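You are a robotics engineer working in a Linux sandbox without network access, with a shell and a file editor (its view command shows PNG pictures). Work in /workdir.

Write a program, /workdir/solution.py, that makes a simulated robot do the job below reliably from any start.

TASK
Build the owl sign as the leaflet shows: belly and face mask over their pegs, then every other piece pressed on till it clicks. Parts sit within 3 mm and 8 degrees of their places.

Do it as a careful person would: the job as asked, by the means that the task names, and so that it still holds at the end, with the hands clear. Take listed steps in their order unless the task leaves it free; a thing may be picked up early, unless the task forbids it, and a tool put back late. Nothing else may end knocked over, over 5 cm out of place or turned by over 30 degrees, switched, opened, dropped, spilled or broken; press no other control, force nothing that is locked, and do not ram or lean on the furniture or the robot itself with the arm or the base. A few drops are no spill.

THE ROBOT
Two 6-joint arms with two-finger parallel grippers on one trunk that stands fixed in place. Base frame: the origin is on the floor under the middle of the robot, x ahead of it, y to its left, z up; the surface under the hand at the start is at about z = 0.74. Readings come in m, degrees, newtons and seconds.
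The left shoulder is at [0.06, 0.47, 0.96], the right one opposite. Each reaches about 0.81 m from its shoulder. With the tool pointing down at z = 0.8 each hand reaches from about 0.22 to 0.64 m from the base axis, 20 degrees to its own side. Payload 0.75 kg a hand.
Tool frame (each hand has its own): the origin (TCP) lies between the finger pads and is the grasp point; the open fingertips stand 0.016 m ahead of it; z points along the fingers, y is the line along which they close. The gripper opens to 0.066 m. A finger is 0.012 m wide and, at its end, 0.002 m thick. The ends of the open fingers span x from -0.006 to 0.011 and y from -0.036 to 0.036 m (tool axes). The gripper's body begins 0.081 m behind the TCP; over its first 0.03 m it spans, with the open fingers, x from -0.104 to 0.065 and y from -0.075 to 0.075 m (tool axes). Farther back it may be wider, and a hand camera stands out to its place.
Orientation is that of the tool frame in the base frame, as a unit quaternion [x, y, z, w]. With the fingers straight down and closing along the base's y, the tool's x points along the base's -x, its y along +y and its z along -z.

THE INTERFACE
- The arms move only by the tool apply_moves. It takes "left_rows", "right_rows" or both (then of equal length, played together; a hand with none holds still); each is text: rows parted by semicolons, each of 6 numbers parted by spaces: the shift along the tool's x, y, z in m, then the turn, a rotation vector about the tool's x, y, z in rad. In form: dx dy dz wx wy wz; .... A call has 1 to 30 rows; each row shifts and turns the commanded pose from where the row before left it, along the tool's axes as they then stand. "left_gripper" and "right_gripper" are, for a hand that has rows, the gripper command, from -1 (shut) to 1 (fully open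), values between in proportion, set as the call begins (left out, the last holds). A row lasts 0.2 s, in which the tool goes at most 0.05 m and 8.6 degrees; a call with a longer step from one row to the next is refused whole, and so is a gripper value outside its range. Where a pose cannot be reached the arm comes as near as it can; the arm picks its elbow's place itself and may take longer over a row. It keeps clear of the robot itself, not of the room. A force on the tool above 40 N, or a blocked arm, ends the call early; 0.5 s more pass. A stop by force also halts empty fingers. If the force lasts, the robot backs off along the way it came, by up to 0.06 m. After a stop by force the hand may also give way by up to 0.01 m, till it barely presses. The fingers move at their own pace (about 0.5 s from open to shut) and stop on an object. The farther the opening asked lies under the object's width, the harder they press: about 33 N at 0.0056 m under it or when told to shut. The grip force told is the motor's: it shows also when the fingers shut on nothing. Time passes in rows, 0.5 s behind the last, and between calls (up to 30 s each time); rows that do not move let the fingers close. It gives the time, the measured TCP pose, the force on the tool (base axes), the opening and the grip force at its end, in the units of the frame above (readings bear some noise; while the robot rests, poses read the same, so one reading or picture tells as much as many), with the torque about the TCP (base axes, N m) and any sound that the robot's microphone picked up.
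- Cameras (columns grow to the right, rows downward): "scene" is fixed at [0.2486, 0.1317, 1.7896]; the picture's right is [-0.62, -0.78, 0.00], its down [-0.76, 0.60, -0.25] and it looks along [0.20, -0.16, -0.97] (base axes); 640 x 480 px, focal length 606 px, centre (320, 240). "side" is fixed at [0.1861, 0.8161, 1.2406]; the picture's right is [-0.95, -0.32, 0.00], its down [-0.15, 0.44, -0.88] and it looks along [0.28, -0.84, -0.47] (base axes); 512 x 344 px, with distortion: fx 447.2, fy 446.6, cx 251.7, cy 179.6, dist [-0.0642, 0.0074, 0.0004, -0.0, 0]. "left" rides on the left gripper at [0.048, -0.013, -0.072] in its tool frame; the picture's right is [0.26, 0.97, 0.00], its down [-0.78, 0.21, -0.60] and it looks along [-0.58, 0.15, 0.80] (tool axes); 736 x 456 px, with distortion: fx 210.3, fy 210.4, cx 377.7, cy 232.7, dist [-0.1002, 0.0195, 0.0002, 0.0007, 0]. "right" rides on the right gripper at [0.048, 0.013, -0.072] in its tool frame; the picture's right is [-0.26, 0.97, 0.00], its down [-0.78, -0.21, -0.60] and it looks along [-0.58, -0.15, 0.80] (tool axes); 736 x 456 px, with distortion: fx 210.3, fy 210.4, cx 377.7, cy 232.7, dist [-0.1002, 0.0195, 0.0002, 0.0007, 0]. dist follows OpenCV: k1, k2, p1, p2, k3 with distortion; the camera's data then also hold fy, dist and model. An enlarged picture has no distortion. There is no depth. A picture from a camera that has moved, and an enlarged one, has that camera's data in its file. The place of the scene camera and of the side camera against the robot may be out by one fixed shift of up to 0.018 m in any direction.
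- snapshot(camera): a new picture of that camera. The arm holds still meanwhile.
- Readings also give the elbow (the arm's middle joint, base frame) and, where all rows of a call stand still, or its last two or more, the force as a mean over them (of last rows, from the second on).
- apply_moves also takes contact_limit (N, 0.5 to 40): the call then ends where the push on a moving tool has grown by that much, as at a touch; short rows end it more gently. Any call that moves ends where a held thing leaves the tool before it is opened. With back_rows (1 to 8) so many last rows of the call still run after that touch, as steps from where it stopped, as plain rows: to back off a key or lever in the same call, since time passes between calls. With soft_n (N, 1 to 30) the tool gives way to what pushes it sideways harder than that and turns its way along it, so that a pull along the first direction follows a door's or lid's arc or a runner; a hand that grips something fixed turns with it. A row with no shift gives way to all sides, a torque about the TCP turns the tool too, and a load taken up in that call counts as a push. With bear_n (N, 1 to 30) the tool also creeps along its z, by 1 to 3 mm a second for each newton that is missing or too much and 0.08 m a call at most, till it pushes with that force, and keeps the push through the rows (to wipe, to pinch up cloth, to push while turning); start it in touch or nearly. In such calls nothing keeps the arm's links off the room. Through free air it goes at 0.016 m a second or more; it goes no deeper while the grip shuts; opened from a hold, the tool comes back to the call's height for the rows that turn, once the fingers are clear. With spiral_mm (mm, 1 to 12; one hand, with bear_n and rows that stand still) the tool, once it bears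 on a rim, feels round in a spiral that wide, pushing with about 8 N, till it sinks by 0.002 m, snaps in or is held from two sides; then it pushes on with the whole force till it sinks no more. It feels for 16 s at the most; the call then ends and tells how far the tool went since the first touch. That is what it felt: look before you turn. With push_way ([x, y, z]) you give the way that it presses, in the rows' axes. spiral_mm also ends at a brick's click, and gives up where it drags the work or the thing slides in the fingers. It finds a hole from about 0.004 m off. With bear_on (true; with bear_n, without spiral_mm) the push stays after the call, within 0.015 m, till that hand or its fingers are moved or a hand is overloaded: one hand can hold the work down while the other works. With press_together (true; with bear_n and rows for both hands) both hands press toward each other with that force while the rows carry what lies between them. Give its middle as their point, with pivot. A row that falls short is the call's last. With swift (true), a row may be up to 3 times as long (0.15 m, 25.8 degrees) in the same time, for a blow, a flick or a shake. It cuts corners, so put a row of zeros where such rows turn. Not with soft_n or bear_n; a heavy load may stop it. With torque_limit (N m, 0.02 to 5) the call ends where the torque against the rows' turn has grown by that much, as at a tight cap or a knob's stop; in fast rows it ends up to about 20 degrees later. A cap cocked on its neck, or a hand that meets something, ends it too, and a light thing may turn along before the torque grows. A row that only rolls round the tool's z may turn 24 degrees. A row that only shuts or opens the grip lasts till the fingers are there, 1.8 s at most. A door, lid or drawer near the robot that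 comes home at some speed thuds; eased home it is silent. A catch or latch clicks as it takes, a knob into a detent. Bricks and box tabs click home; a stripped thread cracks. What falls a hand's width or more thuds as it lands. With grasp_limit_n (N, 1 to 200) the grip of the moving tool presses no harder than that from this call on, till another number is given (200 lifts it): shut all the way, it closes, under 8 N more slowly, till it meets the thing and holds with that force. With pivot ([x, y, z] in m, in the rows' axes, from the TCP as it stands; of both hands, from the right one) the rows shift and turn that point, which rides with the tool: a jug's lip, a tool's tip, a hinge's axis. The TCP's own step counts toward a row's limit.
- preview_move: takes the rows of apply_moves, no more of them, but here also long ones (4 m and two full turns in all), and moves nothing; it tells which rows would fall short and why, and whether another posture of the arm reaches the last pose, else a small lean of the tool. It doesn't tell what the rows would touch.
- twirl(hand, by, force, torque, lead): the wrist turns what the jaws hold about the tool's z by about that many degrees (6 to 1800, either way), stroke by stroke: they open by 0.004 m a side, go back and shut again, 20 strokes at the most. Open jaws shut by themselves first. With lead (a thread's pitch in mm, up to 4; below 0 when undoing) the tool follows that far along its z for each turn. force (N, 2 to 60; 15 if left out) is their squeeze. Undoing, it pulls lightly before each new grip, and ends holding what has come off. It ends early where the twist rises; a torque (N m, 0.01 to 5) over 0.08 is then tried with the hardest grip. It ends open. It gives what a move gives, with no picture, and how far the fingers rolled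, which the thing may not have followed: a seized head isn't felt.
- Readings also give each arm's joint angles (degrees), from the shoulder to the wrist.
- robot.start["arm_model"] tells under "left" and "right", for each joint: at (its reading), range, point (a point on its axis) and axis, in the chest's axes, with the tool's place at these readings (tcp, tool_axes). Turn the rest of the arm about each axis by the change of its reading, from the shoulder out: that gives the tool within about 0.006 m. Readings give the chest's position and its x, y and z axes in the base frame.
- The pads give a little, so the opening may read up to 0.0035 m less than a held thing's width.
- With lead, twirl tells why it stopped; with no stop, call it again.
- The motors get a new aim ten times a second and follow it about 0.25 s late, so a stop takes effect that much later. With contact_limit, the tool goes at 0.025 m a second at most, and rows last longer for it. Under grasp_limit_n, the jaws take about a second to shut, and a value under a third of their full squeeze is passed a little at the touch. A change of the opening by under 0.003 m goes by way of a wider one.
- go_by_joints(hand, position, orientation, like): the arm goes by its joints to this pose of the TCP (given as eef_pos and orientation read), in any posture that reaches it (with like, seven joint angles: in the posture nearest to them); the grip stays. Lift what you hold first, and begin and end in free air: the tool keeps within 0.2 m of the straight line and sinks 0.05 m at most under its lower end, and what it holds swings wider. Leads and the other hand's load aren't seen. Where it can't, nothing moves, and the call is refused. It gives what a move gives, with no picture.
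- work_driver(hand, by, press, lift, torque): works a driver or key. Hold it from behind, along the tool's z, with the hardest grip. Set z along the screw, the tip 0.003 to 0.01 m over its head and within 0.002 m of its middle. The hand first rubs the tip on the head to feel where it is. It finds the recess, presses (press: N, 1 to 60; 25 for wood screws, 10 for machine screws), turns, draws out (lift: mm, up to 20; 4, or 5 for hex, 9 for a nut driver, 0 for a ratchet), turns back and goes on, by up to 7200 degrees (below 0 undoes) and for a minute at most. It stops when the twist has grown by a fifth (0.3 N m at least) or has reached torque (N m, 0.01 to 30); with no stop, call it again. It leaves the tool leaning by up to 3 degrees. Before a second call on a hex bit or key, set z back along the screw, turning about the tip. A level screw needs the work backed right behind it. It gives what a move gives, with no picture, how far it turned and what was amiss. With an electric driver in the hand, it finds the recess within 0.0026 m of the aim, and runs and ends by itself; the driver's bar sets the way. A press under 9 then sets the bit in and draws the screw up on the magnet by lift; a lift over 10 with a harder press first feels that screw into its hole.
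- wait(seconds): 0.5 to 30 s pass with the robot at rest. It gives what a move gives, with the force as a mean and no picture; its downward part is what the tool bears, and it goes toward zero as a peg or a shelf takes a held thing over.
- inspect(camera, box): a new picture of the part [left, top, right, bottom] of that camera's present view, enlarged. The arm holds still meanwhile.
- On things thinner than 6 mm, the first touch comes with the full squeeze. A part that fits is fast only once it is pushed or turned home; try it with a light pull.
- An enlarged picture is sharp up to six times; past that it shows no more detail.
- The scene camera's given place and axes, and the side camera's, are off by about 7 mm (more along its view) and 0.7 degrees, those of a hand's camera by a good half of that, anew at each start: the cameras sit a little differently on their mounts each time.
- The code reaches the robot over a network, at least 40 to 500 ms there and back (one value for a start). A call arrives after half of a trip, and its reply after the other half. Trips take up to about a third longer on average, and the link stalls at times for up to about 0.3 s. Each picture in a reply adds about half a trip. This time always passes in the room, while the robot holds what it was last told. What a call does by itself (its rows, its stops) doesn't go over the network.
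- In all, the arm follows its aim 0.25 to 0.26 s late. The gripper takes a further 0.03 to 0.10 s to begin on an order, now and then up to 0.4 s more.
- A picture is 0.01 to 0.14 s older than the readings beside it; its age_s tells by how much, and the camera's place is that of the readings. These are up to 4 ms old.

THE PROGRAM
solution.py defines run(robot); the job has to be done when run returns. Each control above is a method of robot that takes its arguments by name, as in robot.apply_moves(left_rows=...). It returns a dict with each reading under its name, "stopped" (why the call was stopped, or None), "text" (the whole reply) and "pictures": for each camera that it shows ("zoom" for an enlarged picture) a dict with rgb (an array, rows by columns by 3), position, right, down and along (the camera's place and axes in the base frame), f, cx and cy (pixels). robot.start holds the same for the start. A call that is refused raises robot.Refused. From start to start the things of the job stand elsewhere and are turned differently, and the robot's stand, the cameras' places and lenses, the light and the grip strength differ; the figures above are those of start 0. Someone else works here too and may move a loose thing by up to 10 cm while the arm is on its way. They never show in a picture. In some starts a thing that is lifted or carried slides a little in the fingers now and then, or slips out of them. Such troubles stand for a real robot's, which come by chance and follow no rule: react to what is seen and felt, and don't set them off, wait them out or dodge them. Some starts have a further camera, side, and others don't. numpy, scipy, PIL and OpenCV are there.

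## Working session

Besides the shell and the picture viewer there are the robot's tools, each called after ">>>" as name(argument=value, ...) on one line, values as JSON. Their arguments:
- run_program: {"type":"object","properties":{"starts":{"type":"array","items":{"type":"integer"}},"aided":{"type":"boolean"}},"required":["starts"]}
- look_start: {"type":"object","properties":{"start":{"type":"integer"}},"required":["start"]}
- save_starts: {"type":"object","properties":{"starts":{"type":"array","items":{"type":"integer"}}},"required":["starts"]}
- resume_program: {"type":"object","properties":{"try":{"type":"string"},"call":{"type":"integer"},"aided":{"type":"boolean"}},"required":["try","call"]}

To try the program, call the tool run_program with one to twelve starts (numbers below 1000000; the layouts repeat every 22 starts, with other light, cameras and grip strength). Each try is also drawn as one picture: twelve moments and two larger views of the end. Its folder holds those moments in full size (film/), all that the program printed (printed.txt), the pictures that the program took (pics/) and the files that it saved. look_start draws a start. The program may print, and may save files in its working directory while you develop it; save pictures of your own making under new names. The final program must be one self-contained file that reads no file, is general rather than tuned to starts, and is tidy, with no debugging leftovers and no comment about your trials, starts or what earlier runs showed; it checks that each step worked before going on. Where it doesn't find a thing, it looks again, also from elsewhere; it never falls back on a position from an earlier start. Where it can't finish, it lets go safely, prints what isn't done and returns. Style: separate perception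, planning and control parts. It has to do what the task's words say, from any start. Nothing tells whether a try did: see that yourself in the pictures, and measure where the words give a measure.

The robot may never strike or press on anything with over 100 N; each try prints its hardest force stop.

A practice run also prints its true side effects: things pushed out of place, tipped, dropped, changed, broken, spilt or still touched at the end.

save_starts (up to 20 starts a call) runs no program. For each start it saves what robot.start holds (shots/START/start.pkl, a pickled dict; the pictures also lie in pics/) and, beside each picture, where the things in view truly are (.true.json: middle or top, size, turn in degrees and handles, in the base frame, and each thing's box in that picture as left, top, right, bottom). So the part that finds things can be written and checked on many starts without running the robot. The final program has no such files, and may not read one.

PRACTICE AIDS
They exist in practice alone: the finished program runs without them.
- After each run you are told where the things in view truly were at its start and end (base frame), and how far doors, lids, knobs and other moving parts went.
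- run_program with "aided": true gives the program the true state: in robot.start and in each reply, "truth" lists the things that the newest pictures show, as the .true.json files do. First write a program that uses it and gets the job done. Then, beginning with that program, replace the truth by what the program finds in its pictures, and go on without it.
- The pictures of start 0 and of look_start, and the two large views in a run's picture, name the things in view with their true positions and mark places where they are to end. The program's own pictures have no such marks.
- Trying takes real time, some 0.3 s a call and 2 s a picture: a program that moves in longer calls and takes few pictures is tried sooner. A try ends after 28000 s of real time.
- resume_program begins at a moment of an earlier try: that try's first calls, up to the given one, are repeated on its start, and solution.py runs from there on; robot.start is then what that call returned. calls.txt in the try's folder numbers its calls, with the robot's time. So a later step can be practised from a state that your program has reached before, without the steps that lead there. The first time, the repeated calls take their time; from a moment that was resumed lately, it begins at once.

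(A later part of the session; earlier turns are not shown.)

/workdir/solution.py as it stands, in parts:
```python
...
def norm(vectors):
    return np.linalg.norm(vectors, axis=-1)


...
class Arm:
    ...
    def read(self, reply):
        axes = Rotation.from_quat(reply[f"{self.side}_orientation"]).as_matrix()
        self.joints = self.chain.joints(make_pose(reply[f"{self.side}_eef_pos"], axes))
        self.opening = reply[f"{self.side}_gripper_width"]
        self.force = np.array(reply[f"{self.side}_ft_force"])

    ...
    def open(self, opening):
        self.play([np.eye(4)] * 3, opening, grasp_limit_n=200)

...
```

>>> run_program(starts=[3300,3301,3302,3303,3304,3305,3306,3307,3308,3309,3310,3311], aided=false)

```text
start 3300: the program ran to its end; ended at 745 s after 342 calls; force stops 0; side effects: none; picture: runs/050_start3300/film.png
truly, at the start (base frame, m): owl plaque middle [0.371, 0.017, 0.764], turned -93.0 degrees; owl belly middle [0.545, 0.197, 0.754], turned 134.0 degrees; owl face mask middle [0.401, 0.286, 0.754], turned 154.0 degrees; owl branch middle [0.543, -0.17, 0.754], turned -11.0 degrees; owl right wing middle [0.3, -0.156, 0.745], turned 35.0 degrees; owl left wing middle [0.643, 0.329, 0.745], turned 171.0 degrees; owl beak middle [0.507, -0.317, 0.754], turned -47.0 degrees; owl eye middle [0.381, -0.287, 0.754], turned 115.0 degrees; owl eye middle [0.52, -0.246, 0.754], turned 80.0 degrees; owl moon middle [0.521, 0.33, 0.754], turned 85.0 degrees; beige work board middle [0.487, 0.016, 0.744], turned -87.0 degrees
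truly, at the end (base frame, m): owl plaque middle [0.374, 0.021, 0.764], turned -92.0 degrees; owl belly middle [0.338, 0.023, 0.767], turned -92.0 degrees; owl face mask middle [0.414, 0.02, 0.767], turned -91.0 degrees; owl branch middle [0.29, 0.024, 0.767], turned -92.0 degrees; owl right wing middle [0.346, -0.014, 0.777], turned -92.0 degrees; owl left wing middle [0.348, 0.058, 0.777], turned -92.0 degrees; owl beak middle [0.395, 0.021, 0.777], turned -92.0 degrees; owl eye middle [0.419, -0.009, 0.777], turned -30.0 degrees; owl eye middle [0.421, 0.049, 0.777], turned -123.0 degrees; owl moon middle [0.449, -0.067, 0.764], turned -91.0 degrees
The owl sign is built.

start 3301: the program ran to its end; ended at 844 s after 455 calls; force stops 0; side effects: none; picture: runs/050_start3301/film.png
truly, at the start (base frame, m): owl plaque middle [0.478, -0.083, 0.764], turned -91.0 degrees; owl belly middle [0.642, 0.109, 0.75], turned -148.0 degrees; owl face mask middle [0.518, 0.209, 0.754], turned 72.0 degrees; owl branch middle [0.337, -0.435, 0.753], turned 79.0 degrees; owl right wing middle [0.331, -0.223, 0.75], turned -14.0 degrees; owl left wing middle [0.419, 0.189, 0.754], turned 13.0 degrees; owl beak middle [0.668, -0.273, 0.745], turned 62.0 degrees; owl eye middle [0.462, -0.373, 0.754], turned 95.0 degrees; owl eye middle [0.537, -0.281, 0.754], turned -122.0 degrees; owl moon middle [0.424, 0.084, 0.754], turned -24.0 degrees; beige work board middle [0.483, -0.083, 0.744], turned -91.0 degrees
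truly, at the end (base frame, m): owl plaque middle [0.479, -0.083, 0.764], turned -91.0 degrees; owl belly middle [0.443, -0.082, 0.767], turned -91.0 degrees; owl face mask middle [0.519, -0.083, 0.767], turned -91.0 degrees; owl branch middle [0.395, -0.081, 0.767], turned -91.0 degrees; owl right wing middle [0.451, -0.118, 0.777], turned -91.0 degrees; owl left wing middle [0.453, -0.046, 0.777], turned -92.0 degrees; owl beak middle [0.5, -0.083, 0.777], turned -90.0 degrees; owl eye middle [0.524, -0.113, 0.777], turned -34.0 degrees; owl eye middle [0.526, -0.055, 0.777], turned -6.0 degrees; owl moon middle [0.555, -0.17, 0.764], turned -91.0 degrees
Setback: the left arm did not get through: stopped in row 11 (left hand): the held thing left the tool; the commanded pose is now the measured one.
The owl sign is built.

start 3302: the program ran to its end; ended at 923 s after 493 calls; force stops 0; side effects: none; picture: runs/050_start3302/film.png
truly, at the start (base frame, m): owl plaque middle [0.488, 0.025, 0.764], turned -90.0 degrees; owl belly middle [0.382, 0.293, 0.754], turned 98.0 degrees; owl face mask middle [0.619, 0.264, 0.754], turned 174.0 degrees; owl branch middle [0.628, -0.256, 0.754], turned 46.0 degrees; owl right wing middle [0.29, -0.015, 0.745], turned -58.0 degrees; owl left wing middle [0.487, 0.259, 0.754], turned 130.0 degrees; owl beak middle [0.392, -0.209, 0.754], turned 171.0 degrees; owl eye middle [0.312, -0.273, 0.745], turned 177.0 degrees; owl eye middle [0.457, -0.137, 0.754], turned 61.0 degrees; owl moon middle [0.345, 0.19, 0.75], turned 118.0 degrees; beige work board middle [0.493, 0.025, 0.744], turned -90.0 degrees
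truly, at the end (base frame, m): owl plaque middle [0.489, 0.027, 0.764], turned -90.0 degrees; owl belly middle [0.452, 0.027, 0.767], turned -89.0 degrees; owl face mask middle [0.528, 0.027, 0.767], turned -90.0 degrees; owl branch middle [0.405, 0.027, 0.767], turned -90.0 degrees; owl right wing middle [0.461, -0.009, 0.777], turned -90.0 degrees; owl left wing middle [0.462, 0.063, 0.777], turned -91.0 degrees; owl beak middle [0.51, 0.026, 0.777], turned -90.0 degrees; owl eye middle [0.534, -0.003, 0.777], turned 20.0 degrees; owl eye middle [0.535, 0.055, 0.777], turned 143.0 degrees; owl moon middle [0.566, -0.06, 0.764], turned -90.0 degrees
Setback: the left arm did not get through: stopped in row 27 (left hand): the held thing left the tool; the commanded pose is now the measured one.
Setback: the left arm did not get through: stopped in row 8 (left hand): the held thing left the tool; the commanded pose is now the measured one.
The owl sign is built.

start 3303: the program ran to its end; ended at 843 s after 472 calls; force stops 0; side effects: none; picture: runs/050_start3303/film.png
truly, at the start (base frame, m): owl plaque middle [0.527, -0.024, 0.764], turned -89.0 degrees; owl belly middle [0.356, 0.193, 0.754], turned 16.0 degrees; owl face mask middle [0.463, 0.221, 0.754], turned 178.0 degrees; owl branch middle [0.627, -0.235, 0.754], turned 51.0 degrees; owl right wing middle [0.327, -0.202, 0.75], turned 70.0 degrees; owl left wing middle [0.459, 0.366, 0.754], turned -24.0 degrees; owl beak middle [0.3, -0.022, 0.745], turned -143.0 degrees; owl eye middle [0.425, -0.299, 0.754], turned -124.0 degrees; owl eye middle [0.355, -0.278, 0.753], turned -120.0 degrees; owl moon middle [0.697, 0.23, 0.745], turned -12.0 degrees; beige work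 board middle [0.493, 0.025, 0.744], turned -90.0 degrees
truly, at the end (base frame, m): owl plaque middle [0.524, -0.025, 0.764], turned -89.0 degrees; owl belly middle [0.488, -0.025, 0.767], turned -90.0 degrees; owl face mask middle [0.563, -0.024, 0.767], turned -89.0 degrees; owl branch middle [0.44, -0.026, 0.767], turned -89.0 degrees; owl right wing middle [0.498, -0.061, 0.777], turned -89.0 degrees; owl left wing middle [0.496, 0.011, 0.777], turned -89.0 degrees; owl beak middle [0.546, -0.024, 0.777], turned -88.0 degrees; owl eye middle [0.569, 0.005, 0.777], turned 45.0 degrees; owl eye middle [0.571, -0.053, 0.777], turned 107.0 degrees; owl moon middle [0.604, -0.109, 0.764], turned -89.0 degrees
The owl sign is built.

start 3304: the program ran to its end; ended at 934 s after 520 calls; force stops 0; side effects: none; picture: runs/050_start3304/film.png
truly, at the start (base frame, m): owl plaque middle [0.494, -0.037, 0.764], turned -2.0 degrees; owl belly middle [0.622, 0.351, 0.754], turned -7.0 degrees; owl face mask middle [0.409, 0.357, 0.754], turned 83.0 degrees; owl branch middle [0.344, -0.306, 0.749], turned 88.0 degrees; owl right wing middle [0.644, -0.254, 0.751], turned -104.0 degrees; owl left wing middle [0.348, 0.208, 0.752], turned 102.0 degrees; owl beak middle [0.291, -0.068, 0.745], turned -56.0 degrees; owl eye middle [0.532, -0.209, 0.754], turned 63.0 degrees; owl eye middle [0.545, -0.271, 0.754], turned -173.0 degrees; owl moon middle [0.565, 0.132, 0.754], turned -151.0 degrees; beige work board middle [0.493, 0.025, 0.744], turned -90.0 degrees
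truly, at the end (base frame, m): owl plaque middle [0.503, -0.037, 0.764], turned -2.0 degrees; owl belly middle [0.502, -0.073, 0.767], turned -2.0 degrees; owl face mask middle [0.504, 0.003, 0.767], turned -2.0 degrees; owl branch middle [0.5, -0.12, 0.767], turned -2.0 degrees; owl right wing middle [0.538, -0.065, 0.777], turned -2.0 degrees; owl left wing middle [0.466, -0.063, 0.777], turned -2.0 degrees; owl beak middle [0.504, -0.015, 0.777], turned -2.0 degrees; owl eye middle [0.475, 0.01, 0.777], turned -44.0 degrees; owl eye middle [0.533, 0.008, 0.777], turned 130.0 degrees; owl moon middle [0.591, 0.039, 0.764], turned -6.0 degrees
Setback: the moon cannot be put on as it is held.
The owl sign is built.

start 3305: the program ran to its end; ended at 1214 s after 516 calls; force stops 0; side effects: none; picture: runs/050_start3305/film.png
truly, at the start (base frame, m): owl plaque middle [0.476, 0.079, 0.764], turned -89.0 degrees; owl belly middle [0.312, 0.336, 0.745], turned -31.0 degrees; owl face mask middle [0.695, 0.338, 0.745], turned 110.0 degrees; owl branch middle [0.517, -0.144, 0.754], turned -177.0 degrees; owl right wing middle [0.327, -0.179, 0.751], turned -109.0 degrees; owl left wing middle [0.552, 0.264, 0.754], turned 13.0 degrees; owl beak middle [0.335, -0.061, 0.753], turned 84.0 degrees; owl eye middle [0.523, -0.073, 0.754], turned 105.0 degrees; owl eye middle [0.522, -0.25, 0.754], turned -19.0 degrees; owl moon middle [0.419, 0.24, 0.754], turned 180.0 degrees; beige work board middle [0.481, 0.079, 0.744], turned -89.0 degrees
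truly, at the end (base frame, m): owl plaque middle [0.479, 0.077, 0.764], turned -89.0 degrees; owl belly middle [0.442, 0.077, 0.767], turned -89.0 degrees; owl face mask middle [0.518, 0.077, 0.767], turned -89.0 degrees; owl branch middle [0.395, 0.076, 0.767], turned -89.0 degrees; owl right wing middle [0.452, 0.041, 0.777], turned -89.0 degrees; owl left wing middle [0.451, 0.113, 0.777], turned -90.0 degrees; owl beak middle [0.5, 0.077, 0.777], turned -91.0 degrees; owl eye middle [0.524, 0.107, 0.777], turned 45.0 degrees; owl eye middle [0.525, 0.049, 0.777], turned -71.0 degrees; owl moon middle [0.557, -0.008, 0.764], turned -89.0 degrees
Setback: the right wing sits oddly in the hand.
The owl sign is built.

start 3306: the program ran to its end; ended at 935 s after 514 calls; force stops 0; side effects: none; picture: runs/050_start3306/film.png
truly, at the start (base frame, m): owl plaque middle [0.462, -0.069, 0.764], turned -91.0 degrees; owl belly middle [0.412, 0.121, 0.754], turned -134.0 degrees; owl face mask middle [0.556, 0.181, 0.754], turned 90.0 degrees; owl branch middle [0.471, -0.411, 0.754], turned -1.0 degrees; owl right wing middle [0.481, -0.227, 0.754], turned 83.0 degrees; owl left wing middle [0.317, 0.112, 0.75], turned -144.0 degrees; owl beak middle [0.642, -0.31, 0.745], turned -135.0 degrees; owl eye middle [0.494, -0.34, 0.754], turned -31.0 degrees; owl eye middle [0.604, -0.165, 0.753], turned 86.0 degrees; owl moon middle [0.661, 0.094, 0.745], turned 145.0 degrees; beige work board middle [0.467, -0.069, 0.744], turned -91.0 degrees
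truly, at the end (base frame, m): owl plaque middle [0.466, -0.066, 0.764], turned -90.0 degrees; owl belly middle [0.43, -0.066, 0.767], turned -91.0 degrees; owl face mask middle [0.505, -0.066, 0.767], turned -90.0 degrees; owl branch middle [0.382, -0.065, 0.767], turned -91.0 degrees; owl right wing middle [0.439, -0.102, 0.777], turned -90.0 degrees; owl left wing middle [0.439, -0.03, 0.777], turned -91.0 degrees; owl beak middle [0.487, -0.066, 0.777], turned -91.0 degrees; owl eye middle [0.512, -0.095, 0.777], turned 140.0 degrees; owl eye middle [0.512, -0.037, 0.777], turned 160.0 degrees; owl moon middle [0.543, -0.152, 0.764], turned -91.0 degrees
The owl sign is built.

start 3307: the program ran to its end; ended at 846 s after 454 calls; force stops 0; side effects: none; picture: runs/050_start3307/film.png
truly, at the start (base frame, m): owl plaque middle [0.521, 0.009, 0.764], turned -5.0 degrees; owl belly middle [0.299, 0.039, 0.745], turned 119.0 degrees; owl face mask middle [0.625, 0.322, 0.754], turned -22.0 degrees; owl branch middle [0.495, -0.306, 0.754], turned 84.0 degrees; owl right wing middle [0.282, -0.107, 0.745], turned -166.0 degrees; owl left wing middle [0.441, 0.215, 0.754], turned 11.0 degrees; owl beak middle [0.432, -0.368, 0.745], turned -160.0 degrees; owl eye middle [0.554, -0.191, 0.754], turned 76.0 degrees; owl eye middle [0.366, -0.32, 0.754], turned 167.0 degrees; owl moon middle [0.52, 0.316, 0.754], turned 35.0 degrees; beige work board middle [0.496, 0.01, 0.744], turned -90.0 degrees
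truly, at the end (base frame, m): owl plaque middle [0.523, 0.009, 0.764], turned -5.0 degrees; owl belly middle [0.52, -0.027, 0.767], turned -5.0 degrees; owl face mask middle [0.526, 0.048, 0.767], turned -5.0 degrees; owl branch middle [0.516, -0.075, 0.767], turned -5.0 degrees; owl right wing middle [0.557, -0.021, 0.777], turned -5.0 degrees; owl left wing middle [0.485, -0.015, 0.777], turned -6.0 degrees; owl beak middle [0.525, 0.03, 0.777], turned -5.0 degrees; owl eye middle [0.498, 0.057, 0.777], turned 123.0 degrees; owl eye middle [0.556, 0.052, 0.777], turned -33.0 degrees; owl moon middle [0.616, 0.079, 0.764], turned -5.0 degrees
The owl sign is built.

start 3308: the program ran to its end; ended at 822 s after 440 calls; force stops 0; side effects: none; picture: runs/050_start3308/film.png
truly, at the start (base frame, m): owl plaque middle [0.488, 0.025, 0.764], turned -90.0 degrees; owl belly middle [0.352, 0.198, 0.752], turned 4.0 degrees; owl face mask middle [0.633, 0.368, 0.753], turned 80.0 degrees; owl branch middle [0.566, -0.264, 0.754], turned 81.0 degrees; owl right wing middle [0.312, -0.162, 0.745], turned -16.0 degrees; owl left wing middle [0.435, 0.192, 0.754], turned -4.0 degrees; owl beak middle [0.667, 0.118, 0.745], turned 55.0 degrees; owl eye middle [0.382, -0.371, 0.745], turned -88.0 degrees; owl eye middle [0.496, -0.255, 0.754], turned -175.0 degrees; owl moon middle [0.545, 0.402, 0.745], turned 126.0 degrees; beige work board middle [0.493, 0.025, 0.744], turned -90.0 degrees
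truly, at the end (base frame, m): owl plaque middle [0.488, 0.026, 0.764], turned -90.0 degrees; owl belly middle [0.452, 0.026, 0.767], turned -90.0 degrees; owl face mask middle [0.528, 0.027, 0.767], turned -90.0 degrees; owl branch middle [0.404, 0.026, 0.767], turned -90.0 degrees; owl right wing middle [0.461, -0.01, 0.777], turned -90.0 degrees; owl left wing middle [0.461, 0.062, 0.777], turned -90.0 degrees; owl beak middle [0.509, 0.026, 0.777], turned -90.0 degrees; owl eye middle [0.534, -0.003, 0.777], turned 130.0 degrees; owl eye middle [0.534, 0.055, 0.777], turned 125.0 degrees; owl moon middle [0.566, -0.06, 0.764], turned -90.0 degrees
Setback: the left arm did not get through: stopped in row 17 (left hand): the held thing left the tool; the commanded pose is now the measured one.
The owl sign is built.

start 3309: the program ran to its end; ended at 772 s after 449 calls; force stops 0; side effects: none; picture: runs/050_start3309/film.png
truly, at the start (base frame, m): owl plaque middle [0.432, -0.11, 0.764], turned 62.0 degrees; owl belly middle [0.46, 0.097, 0.754], turned 74.0 degrees; owl face mask middle [0.452, 0.261, 0.754], turned -1.0 degrees; owl branch middle [0.618, -0.323, 0.754], turned 0.0 degrees; owl right wing middle [0.458, -0.419, 0.753], turned -178.0 degrees; owl left wing middle [0.645, 0.056, 0.751], turned -118.0 degrees; owl beak middle [0.615, -0.241, 0.754], turned 60.0 degrees; owl eye middle [0.372, -0.296, 0.754], turned -17.0 degrees; owl eye middle [0.63, -0.134, 0.752], turned -103.0 degrees; owl moon middle [0.403, 0.188, 0.754], turned 78.0 degrees; beige work board middle [0.492, -0.072, 0.744], turned -92.0 degrees
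truly, at the end (base frame, m): owl plaque middle [0.43, -0.112, 0.764], turned 62.0 degrees; owl belly middle [0.462, -0.129, 0.767], turned 62.0 degrees; owl face mask middle [0.395, -0.093, 0.767], turned 62.0 degrees; owl branch middle [0.504, -0.151, 0.767], turned 62.0 degrees; owl right wing middle [0.471, -0.093, 0.777], turned 63.0 degrees; owl left wing middle [0.437, -0.157, 0.777], turned 62.0 degrees; owl beak middle [0.411, -0.102, 0.777], turned 62.0 degrees; owl eye middle [0.376, -0.116, 0.777], turned 54.0 degrees; owl eye middle [0.403, -0.065, 0.777], turned -130.0 degrees; owl moon middle [0.401, 0.0, 0.764], turned 63.0 degrees
truly, parts that move: brown mailer front wall turns from 90 (shut) to 0 (open) degrees: 0 at the start, 0 to 0 on the way, 0 at the end
The owl sign is built.

start 3310: the program ran to its end; ended at 962 s after 515 calls; force stops 0; side effects: none; picture: runs/050_start3310/film.png
truly, at the start (base frame, m): owl plaque middle [0.368, 0.075, 0.764], turned 6.0 degrees; owl belly middle [0.597, 0.402, 0.745], turned -60.0 degrees; owl face mask middle [0.574, 0.241, 0.754], turned 77.0 degrees; owl branch middle [0.527, -0.259, 0.754], turned 27.0 degrees; owl right wing middle [0.664, -0.133, 0.745], turned -10.0 degrees; owl left wing middle [0.604, 0.056, 0.754], turned -120.0 degrees; owl beak middle [0.297, -0.26, 0.745], turned 176.0 degrees; owl eye middle [0.374, -0.137, 0.754], turned -78.0 degrees; owl eye middle [0.377, -0.198, 0.754], turned -154.0 degrees; owl moon middle [0.666, 0.139, 0.745], turned 13.0 degrees; beige work board middle [0.493, 0.025, 0.744], turned -90.0 degrees
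truly, at the end (base frame, m): owl plaque middle [0.368, 0.074, 0.764], turned 5.0 degrees; owl belly middle [0.371, 0.038, 0.767], turned 5.0 degrees; owl face mask middle [0.365, 0.113, 0.767], turned 5.0 degrees; owl branch middle [0.375, -0.009, 0.767], turned 5.0 degrees; owl right wing middle [0.406, 0.05, 0.777], turned 5.0 degrees; owl left wing middle [0.334, 0.044, 0.777], turned 5.0 degrees; owl beak middle [0.366, 0.095, 0.777], turned 5.0 degrees; owl eye middle [0.335, 0.117, 0.777], turned 130.0 degrees; owl eye middle [0.393, 0.122, 0.777], turned 24.0 degrees; owl moon middle [0.446, 0.159, 0.764], turned 5.0 degrees
Setback: the belly is not seated.
Setback: the right arm did not get through: stopped in row 20 (right hand): the held thing left the tool; the commanded pose is now the measured one.
The owl sign is built.

start 3311: the program ran to its end; ended at 1142 s after 610 calls; force stops 0; side effects: none; picture: runs/050_start3311/film.png
truly, at the start (base frame, m): owl plaque middle [0.497, 0.032, 0.764], turned -89.0 degrees; owl belly middle [0.507, 0.186, 0.754], turned -95.0 degrees; owl face mask middle [0.617, 0.228, 0.754], turned 80.0 degrees; owl branch middle [0.476, -0.125, 0.754], turned 0.0 degrees; owl right wing middle [0.45, -0.264, 0.754], turned 69.0 degrees; owl left wing middle [0.634, 0.372, 0.754], turned -82.0 degrees; owl beak middle [0.379, -0.203, 0.754], turned -22.0 degrees; owl eye middle [0.552, -0.366, 0.745], turned 30.0 degrees; owl eye middle [0.322, -0.265, 0.745], turned 96.0 degrees; owl moon middle [0.482, 0.288, 0.754], turned -149.0 degrees; beige work board middle [0.502, 0.032, 0.744], turned -89.0 degrees
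truly, at the end (base frame, m): owl plaque middle [0.492, 0.037, 0.764], turned -89.0 degrees; owl belly middle [0.456, 0.036, 0.767], turned -89.0 degrees; owl face mask middle [0.532, 0.038, 0.767], turned -89.0 degrees; owl branch middle [0.408, 0.035, 0.767], turned -89.0 degrees; owl right wing middle [0.466, 0.0, 0.777], turned -88.0 degrees; owl left wing middle [0.464, 0.073, 0.777], turned -89.0 degrees; owl beak middle [0.514, 0.038, 0.777], turned -89.0 degrees; owl eye middle [0.539, 0.009, 0.777], turned -20.0 degrees; owl eye middle [0.537, 0.067, 0.777], turned 36.0 degrees; owl moon middle [0.572, -0.047, 0.764], turned -89.0 degrees
Setback: the belly is not seated.
Setback: the belly is not where it was.
Setback: no grasp of the belly is within reach.
The owl sign is built.
```

```bash
cd /workdir && ls runs/050_start3304 runs/050_start3304/film | head -40; ls dev; cat runs/050_start3304/printed.txt | head -30
```

```text
runs/050_start3304:
calls.txt
film
film.png
pics
printed.txt
solution.py

runs/050_start3304/film:
00_0s.png
01_47s.png
02_75s.png
03_130s.png
04_163s.png
05_239s.png
06_299s.png
07_415s.png
08_518s.png
09_718s.png
10_842s.png
11_934s.png
build.sh
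colours.py
debug.py
ed.py
exp10.py
exp11.py
exp12.py
exp13.py
exp14.py
exp15.py
exp17.py
exp18.py
exp19.py
exp20.py
exp5.py
exp6.py
exp7.py
exp8.py
exp9.py
exp_base.py
exp_resume.py
hand.pkl
kin0.py
lay.py
leaf.py
lg.sh
lib.py
mkresume.py
mont.py
overview.py
par.json
pegs.py
plot.py
pmodels.py
rect.py
rect2.py
refine.py
src_020
src_022
src_028
src_039
src_042
src_046
src_047
src_048
src_050
sum.sh
t1.py
t10.py
t11.py
t12.py
t13.py
t14.py
t15.py
t16.py
t17.py
t18.py
t19.py
t2.py
t20.py
t21.py
t22.py
t23.py
t24.py
t25.py
t26.py
t27.py
t28.py
t3.py
t30.py
t31.py
t32.py
t33.py
t34.py
t35.py
t36.py
t37.py
t38.py
t39.py
t4.py
t40.py
t41.py
t42.py
t5.py
t6.py
t7.py
t8.py
t9.py
world.py
Setback: the moon cannot be put on as it is held.
The owl sign is built.
```

View /workdir/runs/050_start3304/film.png

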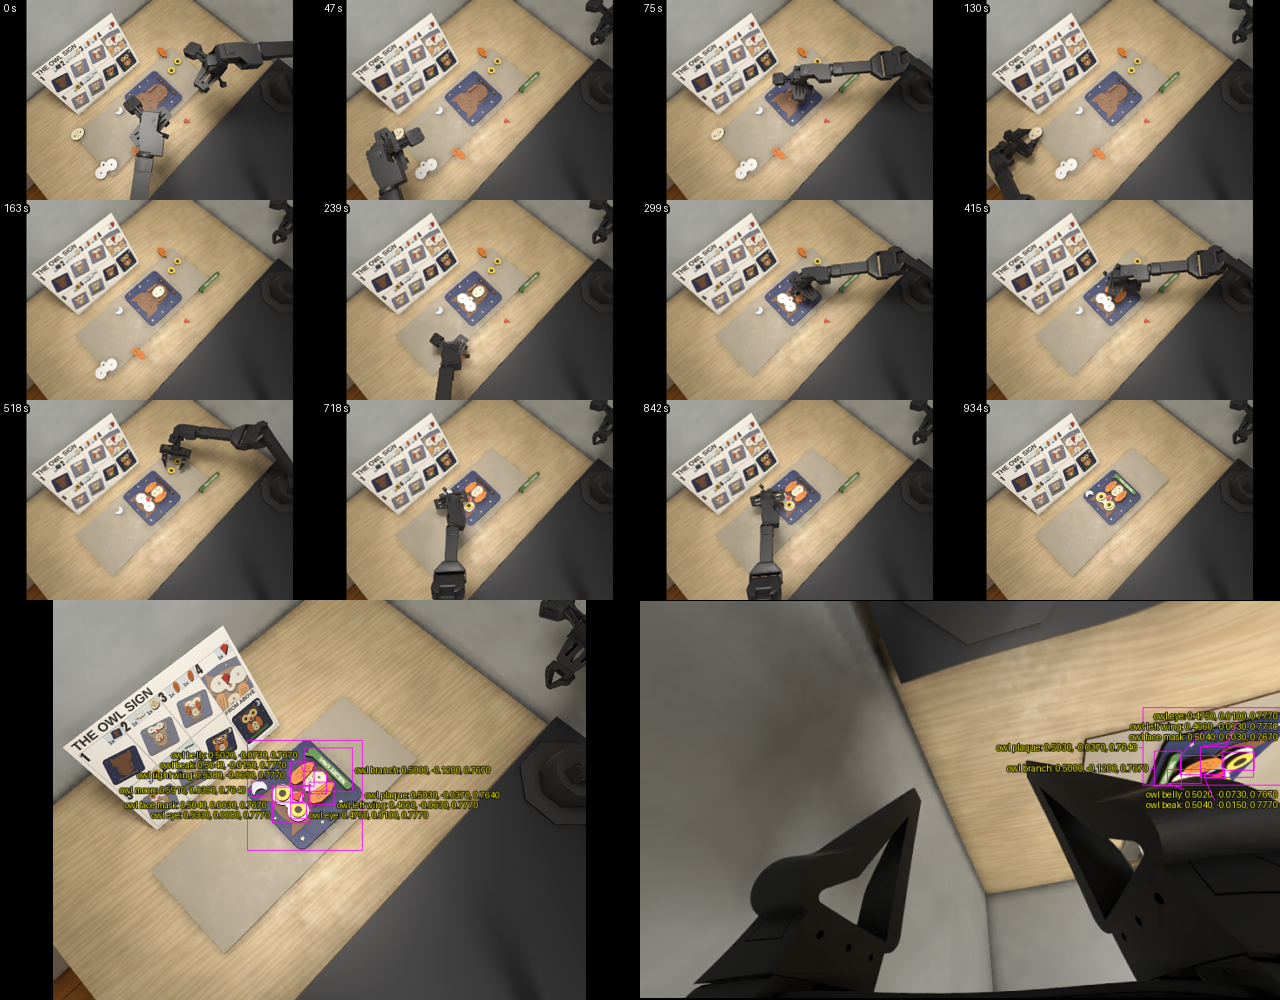

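View /workdir/runs/050_start3311/film.png

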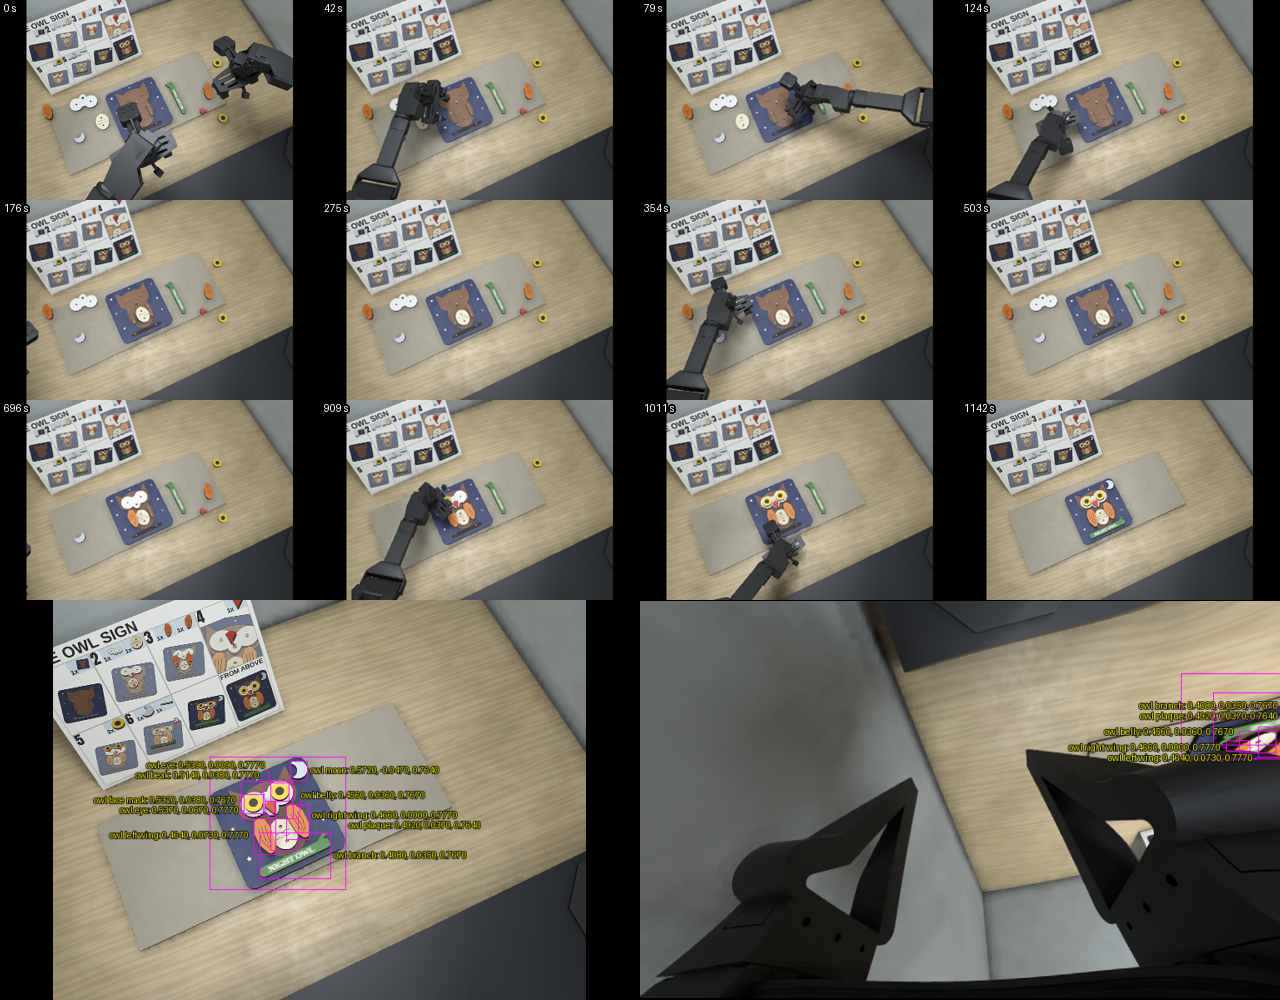

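```bash
cd /workdir && cat > dev/endcheck.py <<'EOF'
import numpy as np, re, sys
text = open(sys.argv[1]).read()
rows = {}
for line in text.strip().splitlines():
    s, rest = line.split(':', 1)
    items = [(n.strip(), np.array([float(x), float(y), float(z)]), float(a)) for n, x, y, z, a in
             re.findall(r'owl ([a-z ]+) middle \[([-\d.]+), ([-\d.]+), ([-\d.]+)\], turned ([-\d.]+)', rest)]
    _, p, a = items[0]
    c, si = np.cos(np.radians(a)), np.sin(np.radians(a))
    for n, q, b in items[1:]:
        d = q - p
        l = np.array([c*d[0]+si*d[1], -si*d[0]+c*d[1], d[2]])*1000
        if n == 'eye': n = 'eye+' if l[0] > 0 else 'eye-'
        rows.setdefault(n, []).append((s, l, (b-a+180) % 360-180))
for n, r in rows.items():
    L = np.array([x[1] for x in r]); m = np.median(L, 0)
    dev = np.linalg.norm(L-m, axis=1)
    print(f'{n:11s} n={len(r)} median {m.round(1)} worst dev {dev.max():.1f} mm ({r[dev.argmax()][0]})', '' if 'eye' in n else f'worst turn {max(abs(x[2]) for x in r):.0f}')
EOF
cat > dev/end050.txt <<'EOF'
3300: owl plaque middle [0.374, 0.021, 0.764], turned -92.0 degrees; owl belly middle [0.338, 0.023, 0.767], turned -92.0 degrees; owl face mask middle [0.414, 0.02, 0.767], turned -91.0 degrees; owl branch middle [0.29, 0.024, 0.767], turned -92.0 degrees; owl right wing middle [0.346, -0.014, 0.777], turned -92.0 degrees; owl left wing middle [0.348, 0.058, 0.777], turned -92.0 degrees; owl beak middle [0.395, 0.021, 0.777], turned -92.0 degrees; owl eye middle [0.419, -0.009, 0.777], turned -30.0 degrees; owl eye middle [0.421, 0.049, 0.777], turned -123.0 degrees; owl moon middle [0.449, -0.067, 0.764], turned -91.0 degrees
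3301: owl plaque middle [0.479, -0.083, 0.764], turned -91.0 degrees; owl belly middle [0.443, -0.082, 0.767], turned -91.0 degrees; owl face mask middle [0.519, -0.083, 0.767], turned -91.0 degrees; owl branch middle [0.395, -0.081, 0.767], turned -91.0 degrees; owl right wing middle [0.451, -0.118, 0.777], turned -91.0 degrees; owl left wing middle [0.453, -0.046, 0.777], turned -92.0 degrees; owl beak middle [0.5, -0.083, 0.777], turned -90.0 degrees; owl eye middle [0.524, -0.113, 0.777], turned -34.0 degrees; owl eye middle [0.526, -0.055, 0.777], turned -6.0 degrees; owl moon middle [0.555, -0.17, 0.764], turned -91.0 degrees
3302: owl plaque middle [0.489, 0.027, 0.764], turned -90.0 degrees; owl belly middle [0.452, 0.027, 0.767], turned -89.0 degrees; owl face mask middle [0.528, 0.027, 0.767], turned -90.0 degrees; owl branch middle [0.405, 0.027, 0.767], turned -90.0 degrees; owl right wing middle [0.461, -0.009, 0.777], turned -90.0 degrees; owl left wing middle [0.462, 0.063, 0.777], turned -91.0 degrees; owl beak middle [0.51, 0.026, 0.777], turned -90.0 degrees; owl eye middle [0.534, -0.003, 0.777], turned 20.0 degrees; owl eye middle [0.535, 0.055, 0.777], turned 143.0 degrees; owl moon middle [0.566, -0.06, 0.764], turned -90.0 degrees
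3303: owl plaque middle [0.524, -0.025, 0.764], turned -89.0 degrees; owl belly middle [0.488, -0.025, 0.767], turned -90.0 degrees; owl face mask middle [0.563, -0.024, 0.767], turned -89.0 degrees; owl branch middle [0.44, -0.026, 0.767], turned -89.0 degrees; owl right wing middle [0.498, -0.061, 0.777], turned -89.0 degrees; owl left wing middle [0.496, 0.011, 0.777], turned -89.0 degrees; owl beak middle [0.546, -0.024, 0.777], turned -88.0 degrees; owl eye middle [0.569, 0.005, 0.777], turned 45.0 degrees; owl eye middle [0.571, -0.053, 0.777], turned 107.0 degrees; owl moon middle [0.604, -0.109, 0.764], turned -89.0 degrees
3304: owl plaque middle [0.503, -0.037, 0.764], turned -2.0 degrees; owl belly middle [0.502, -0.073, 0.767], turned -2.0 degrees; owl face mask middle [0.504, 0.003, 0.767], turned -2.0 degrees; owl branch middle [0.5, -0.12, 0.767], turned -2.0 degrees; owl right wing middle [0.538, -0.065, 0.777], turned -2.0 degrees; owl left wing middle [0.466, -0.063, 0.777], turned -2.0 degrees; owl beak middle [0.504, -0.015, 0.777], turned -2.0 degrees; owl eye middle [0.475, 0.01, 0.777], turned -44.0 degrees; owl eye middle [0.533, 0.008, 0.777], turned 130.0 degrees; owl moon middle [0.591, 0.039, 0.764], turned -6.0 degrees
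3305: owl plaque middle [0.479, 0.077, 0.764], turned -89.0 degrees; owl belly middle [0.442, 0.077, 0.767], turned -89.0 degrees; owl face mask middle [0.518, 0.077, 0.767], turned -89.0 degrees; owl branch middle [0.395, 0.076, 0.767], turned -89.0 degrees; owl right wing middle [0.452, 0.041, 0.777], turned -89.0 degrees; owl left wing middle [0.451, 0.113, 0.777], turned -90.0 degrees; owl beak middle [0.5, 0.077, 0.777], turned -91.0 degrees; owl eye middle [0.524, 0.107, 0.777], turned 45.0 degrees; owl eye middle [0.525, 0.049, 0.777], turned -71.0 degrees; owl moon middle [0.557, -0.008, 0.764], turned -89.0 degrees
3306: owl plaque middle [0.466, -0.066, 0.764], turned -90.0 degrees; owl belly middle [0.43, -0.066, 0.767], turned -91.0 degrees; owl face mask middle [0.505, -0.066, 0.767], turned -90.0 degrees; owl branch middle [0.382, -0.065, 0.767], turned -91.0 degrees; owl right wing middle [0.439, -0.102, 0.777], turned -90.0 degrees; owl left wing middle [0.439, -0.03, 0.777], turned -91.0 degrees; owl beak middle [0.487, -0.066, 0.777], turned -91.0 degrees; owl eye middle [0.512, -0.095, 0.777], turned 140.0 degrees; owl eye middle [0.512, -0.037, 0.777], turned 160.0 degrees; owl moon middle [0.543, -0.152, 0.764], turned -91.0 degrees
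3307: owl plaque middle [0.523, 0.009, 0.764], turned -5.0 degrees; owl belly middle [0.52, -0.027, 0.767], turned -5.0 degrees; owl face mask middle [0.526, 0.048, 0.767], turned -5.0 degrees; owl branch middle [0.516, -0.075, 0.767], turned -5.0 degrees; owl right wing middle [0.557, -0.021, 0.777], turned -5.0 degrees; owl left wing middle [0.485, -0.015, 0.777], turned -6.0 degrees; owl beak middle [0.525, 0.03, 0.777], turned -5.0 degrees; owl eye middle [0.498, 0.057, 0.777], turned 123.0 degrees; owl eye middle [0.556, 0.052, 0.777], turned -33.0 degrees; owl moon middle [0.616, 0.079, 0.764], turned -5.0 degrees
3308: owl plaque middle [0.488, 0.026, 0.764], turned -90.0 degrees; owl belly middle [0.452, 0.026, 0.767], turned -90.0 degrees; owl face mask middle [0.528, 0.027, 0.767], turned -90.0 degrees; owl branch middle [0.404, 0.026, 0.767], turned -90.0 degrees; owl right wing middle [0.461, -0.01, 0.777], turned -90.0 degrees; owl left wing middle [0.461, 0.062, 0.777], turned -90.0 degrees; owl beak middle [0.509, 0.026, 0.777], turned -90.0 degrees; owl eye middle [0.534, -0.003, 0.777], turned 130.0 degrees; owl eye middle [0.534, 0.055, 0.777], turned 125.0 degrees; owl moon middle [0.566, -0.06, 0.764], turned -90.0 degrees
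3309: owl plaque middle [0.43, -0.112, 0.764], turned 62.0 degrees; owl belly middle [0.462, -0.129, 0.767], turned 62.0 degrees; owl face mask middle [0.395, -0.093, 0.767], turned 62.0 degrees; owl branch middle [0.504, -0.151, 0.767], turned 62.0 degrees; owl right wing middle [0.471, -0.093, 0.777], turned 63.0 degrees; owl left wing middle [0.437, -0.157, 0.777], turned 62.0 degrees; owl beak middle [0.411, -0.102, 0.777], turned 62.0 degrees; owl eye middle [0.376, -0.116, 0.777], turned 54.0 degrees; owl eye middle [0.403, -0.065, 0.777], turned -130.0 degrees; owl moon middle [0.401, 0.0, 0.764], turned 63.0 degrees
3310: owl plaque middle [0.368, 0.074, 0.764], turned 5.0 degrees; owl belly middle [0.371, 0.038, 0.767], turned 5.0 degrees; owl face mask middle [0.365, 0.113, 0.767], turned 5.0 degrees; owl branch middle [0.375, -0.009, 0.767], turned 5.0 degrees; owl right wing middle [0.406, 0.05, 0.777], turned 5.0 degrees; owl left wing middle [0.334, 0.044, 0.777], turned 5.0 degrees; owl beak middle [0.366, 0.095, 0.777], turned 5.0 degrees; owl eye middle [0.335, 0.117, 0.777], turned 130.0 degrees; owl eye middle [0.393, 0.122, 0.777], turned 24.0 degrees; owl moon middle [0.446, 0.159, 0.764], turned 5.0 degrees
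3311: owl plaque middle [0.492, 0.037, 0.764], turned -89.0 degrees; owl belly middle [0.456, 0.036, 0.767], turned -89.0 degrees; owl face mask middle [0.532, 0.038, 0.767], turned -89.0 degrees; owl branch middle [0.408, 0.035, 0.767], turned -89.0 degrees; owl right wing middle [0.466, 0.0, 0.777], turned -88.0 degrees; owl left wing middle [0.464, 0.073, 0.777], turned -89.0 degrees; owl beak middle [0.514, 0.038, 0.777], turned -89.0 degrees; owl eye middle [0.539, 0.009, 0.777], turned -20.0 degrees; owl eye middle [0.537, 0.067, 0.777], turned 36.0 degrees; owl moon middle [0.572, -0.047, 0.764], turned -89.0 degrees
EOF
python3 dev/endcheck.py dev/end050.txt; cmp solution.py runs/050_start3311/solution.py && echo same
```

```text
belly       n=12 median [ -0. -36.   3.] worst dev 1.2 mm (3305) worst turn 1
face mask   n=12 median [-0.3 39.5  3. ] worst dev 1.1 mm (3305) worst turn 1
branch      n=12 median [ -0.1 -84.    3. ] worst dev 0.9 mm (3304) worst turn 1
right wing  n=12 median [ 36. -27.  13.] worst dev 1.0 mm (3302) worst turn 1
left wing   n=12 median [-36.3 -27.2  13. ] worst dev 0.7 mm (3301) worst turn 1
beak        n=12 median [-0. 21. 13.] worst dev 1.1 mm (3303) worst turn 2
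eye+        n=12 median [28.9 46.  13. ] worst dev 1.4 mm (3302) 
eye-        n=12 median [-29.1  45.9  13. ] worst dev 1.1 mm (3302) 
moon        n=12 median [85.5 77.9  0. ] worst dev 1.8 mm (3302) worst turn 4
same
```

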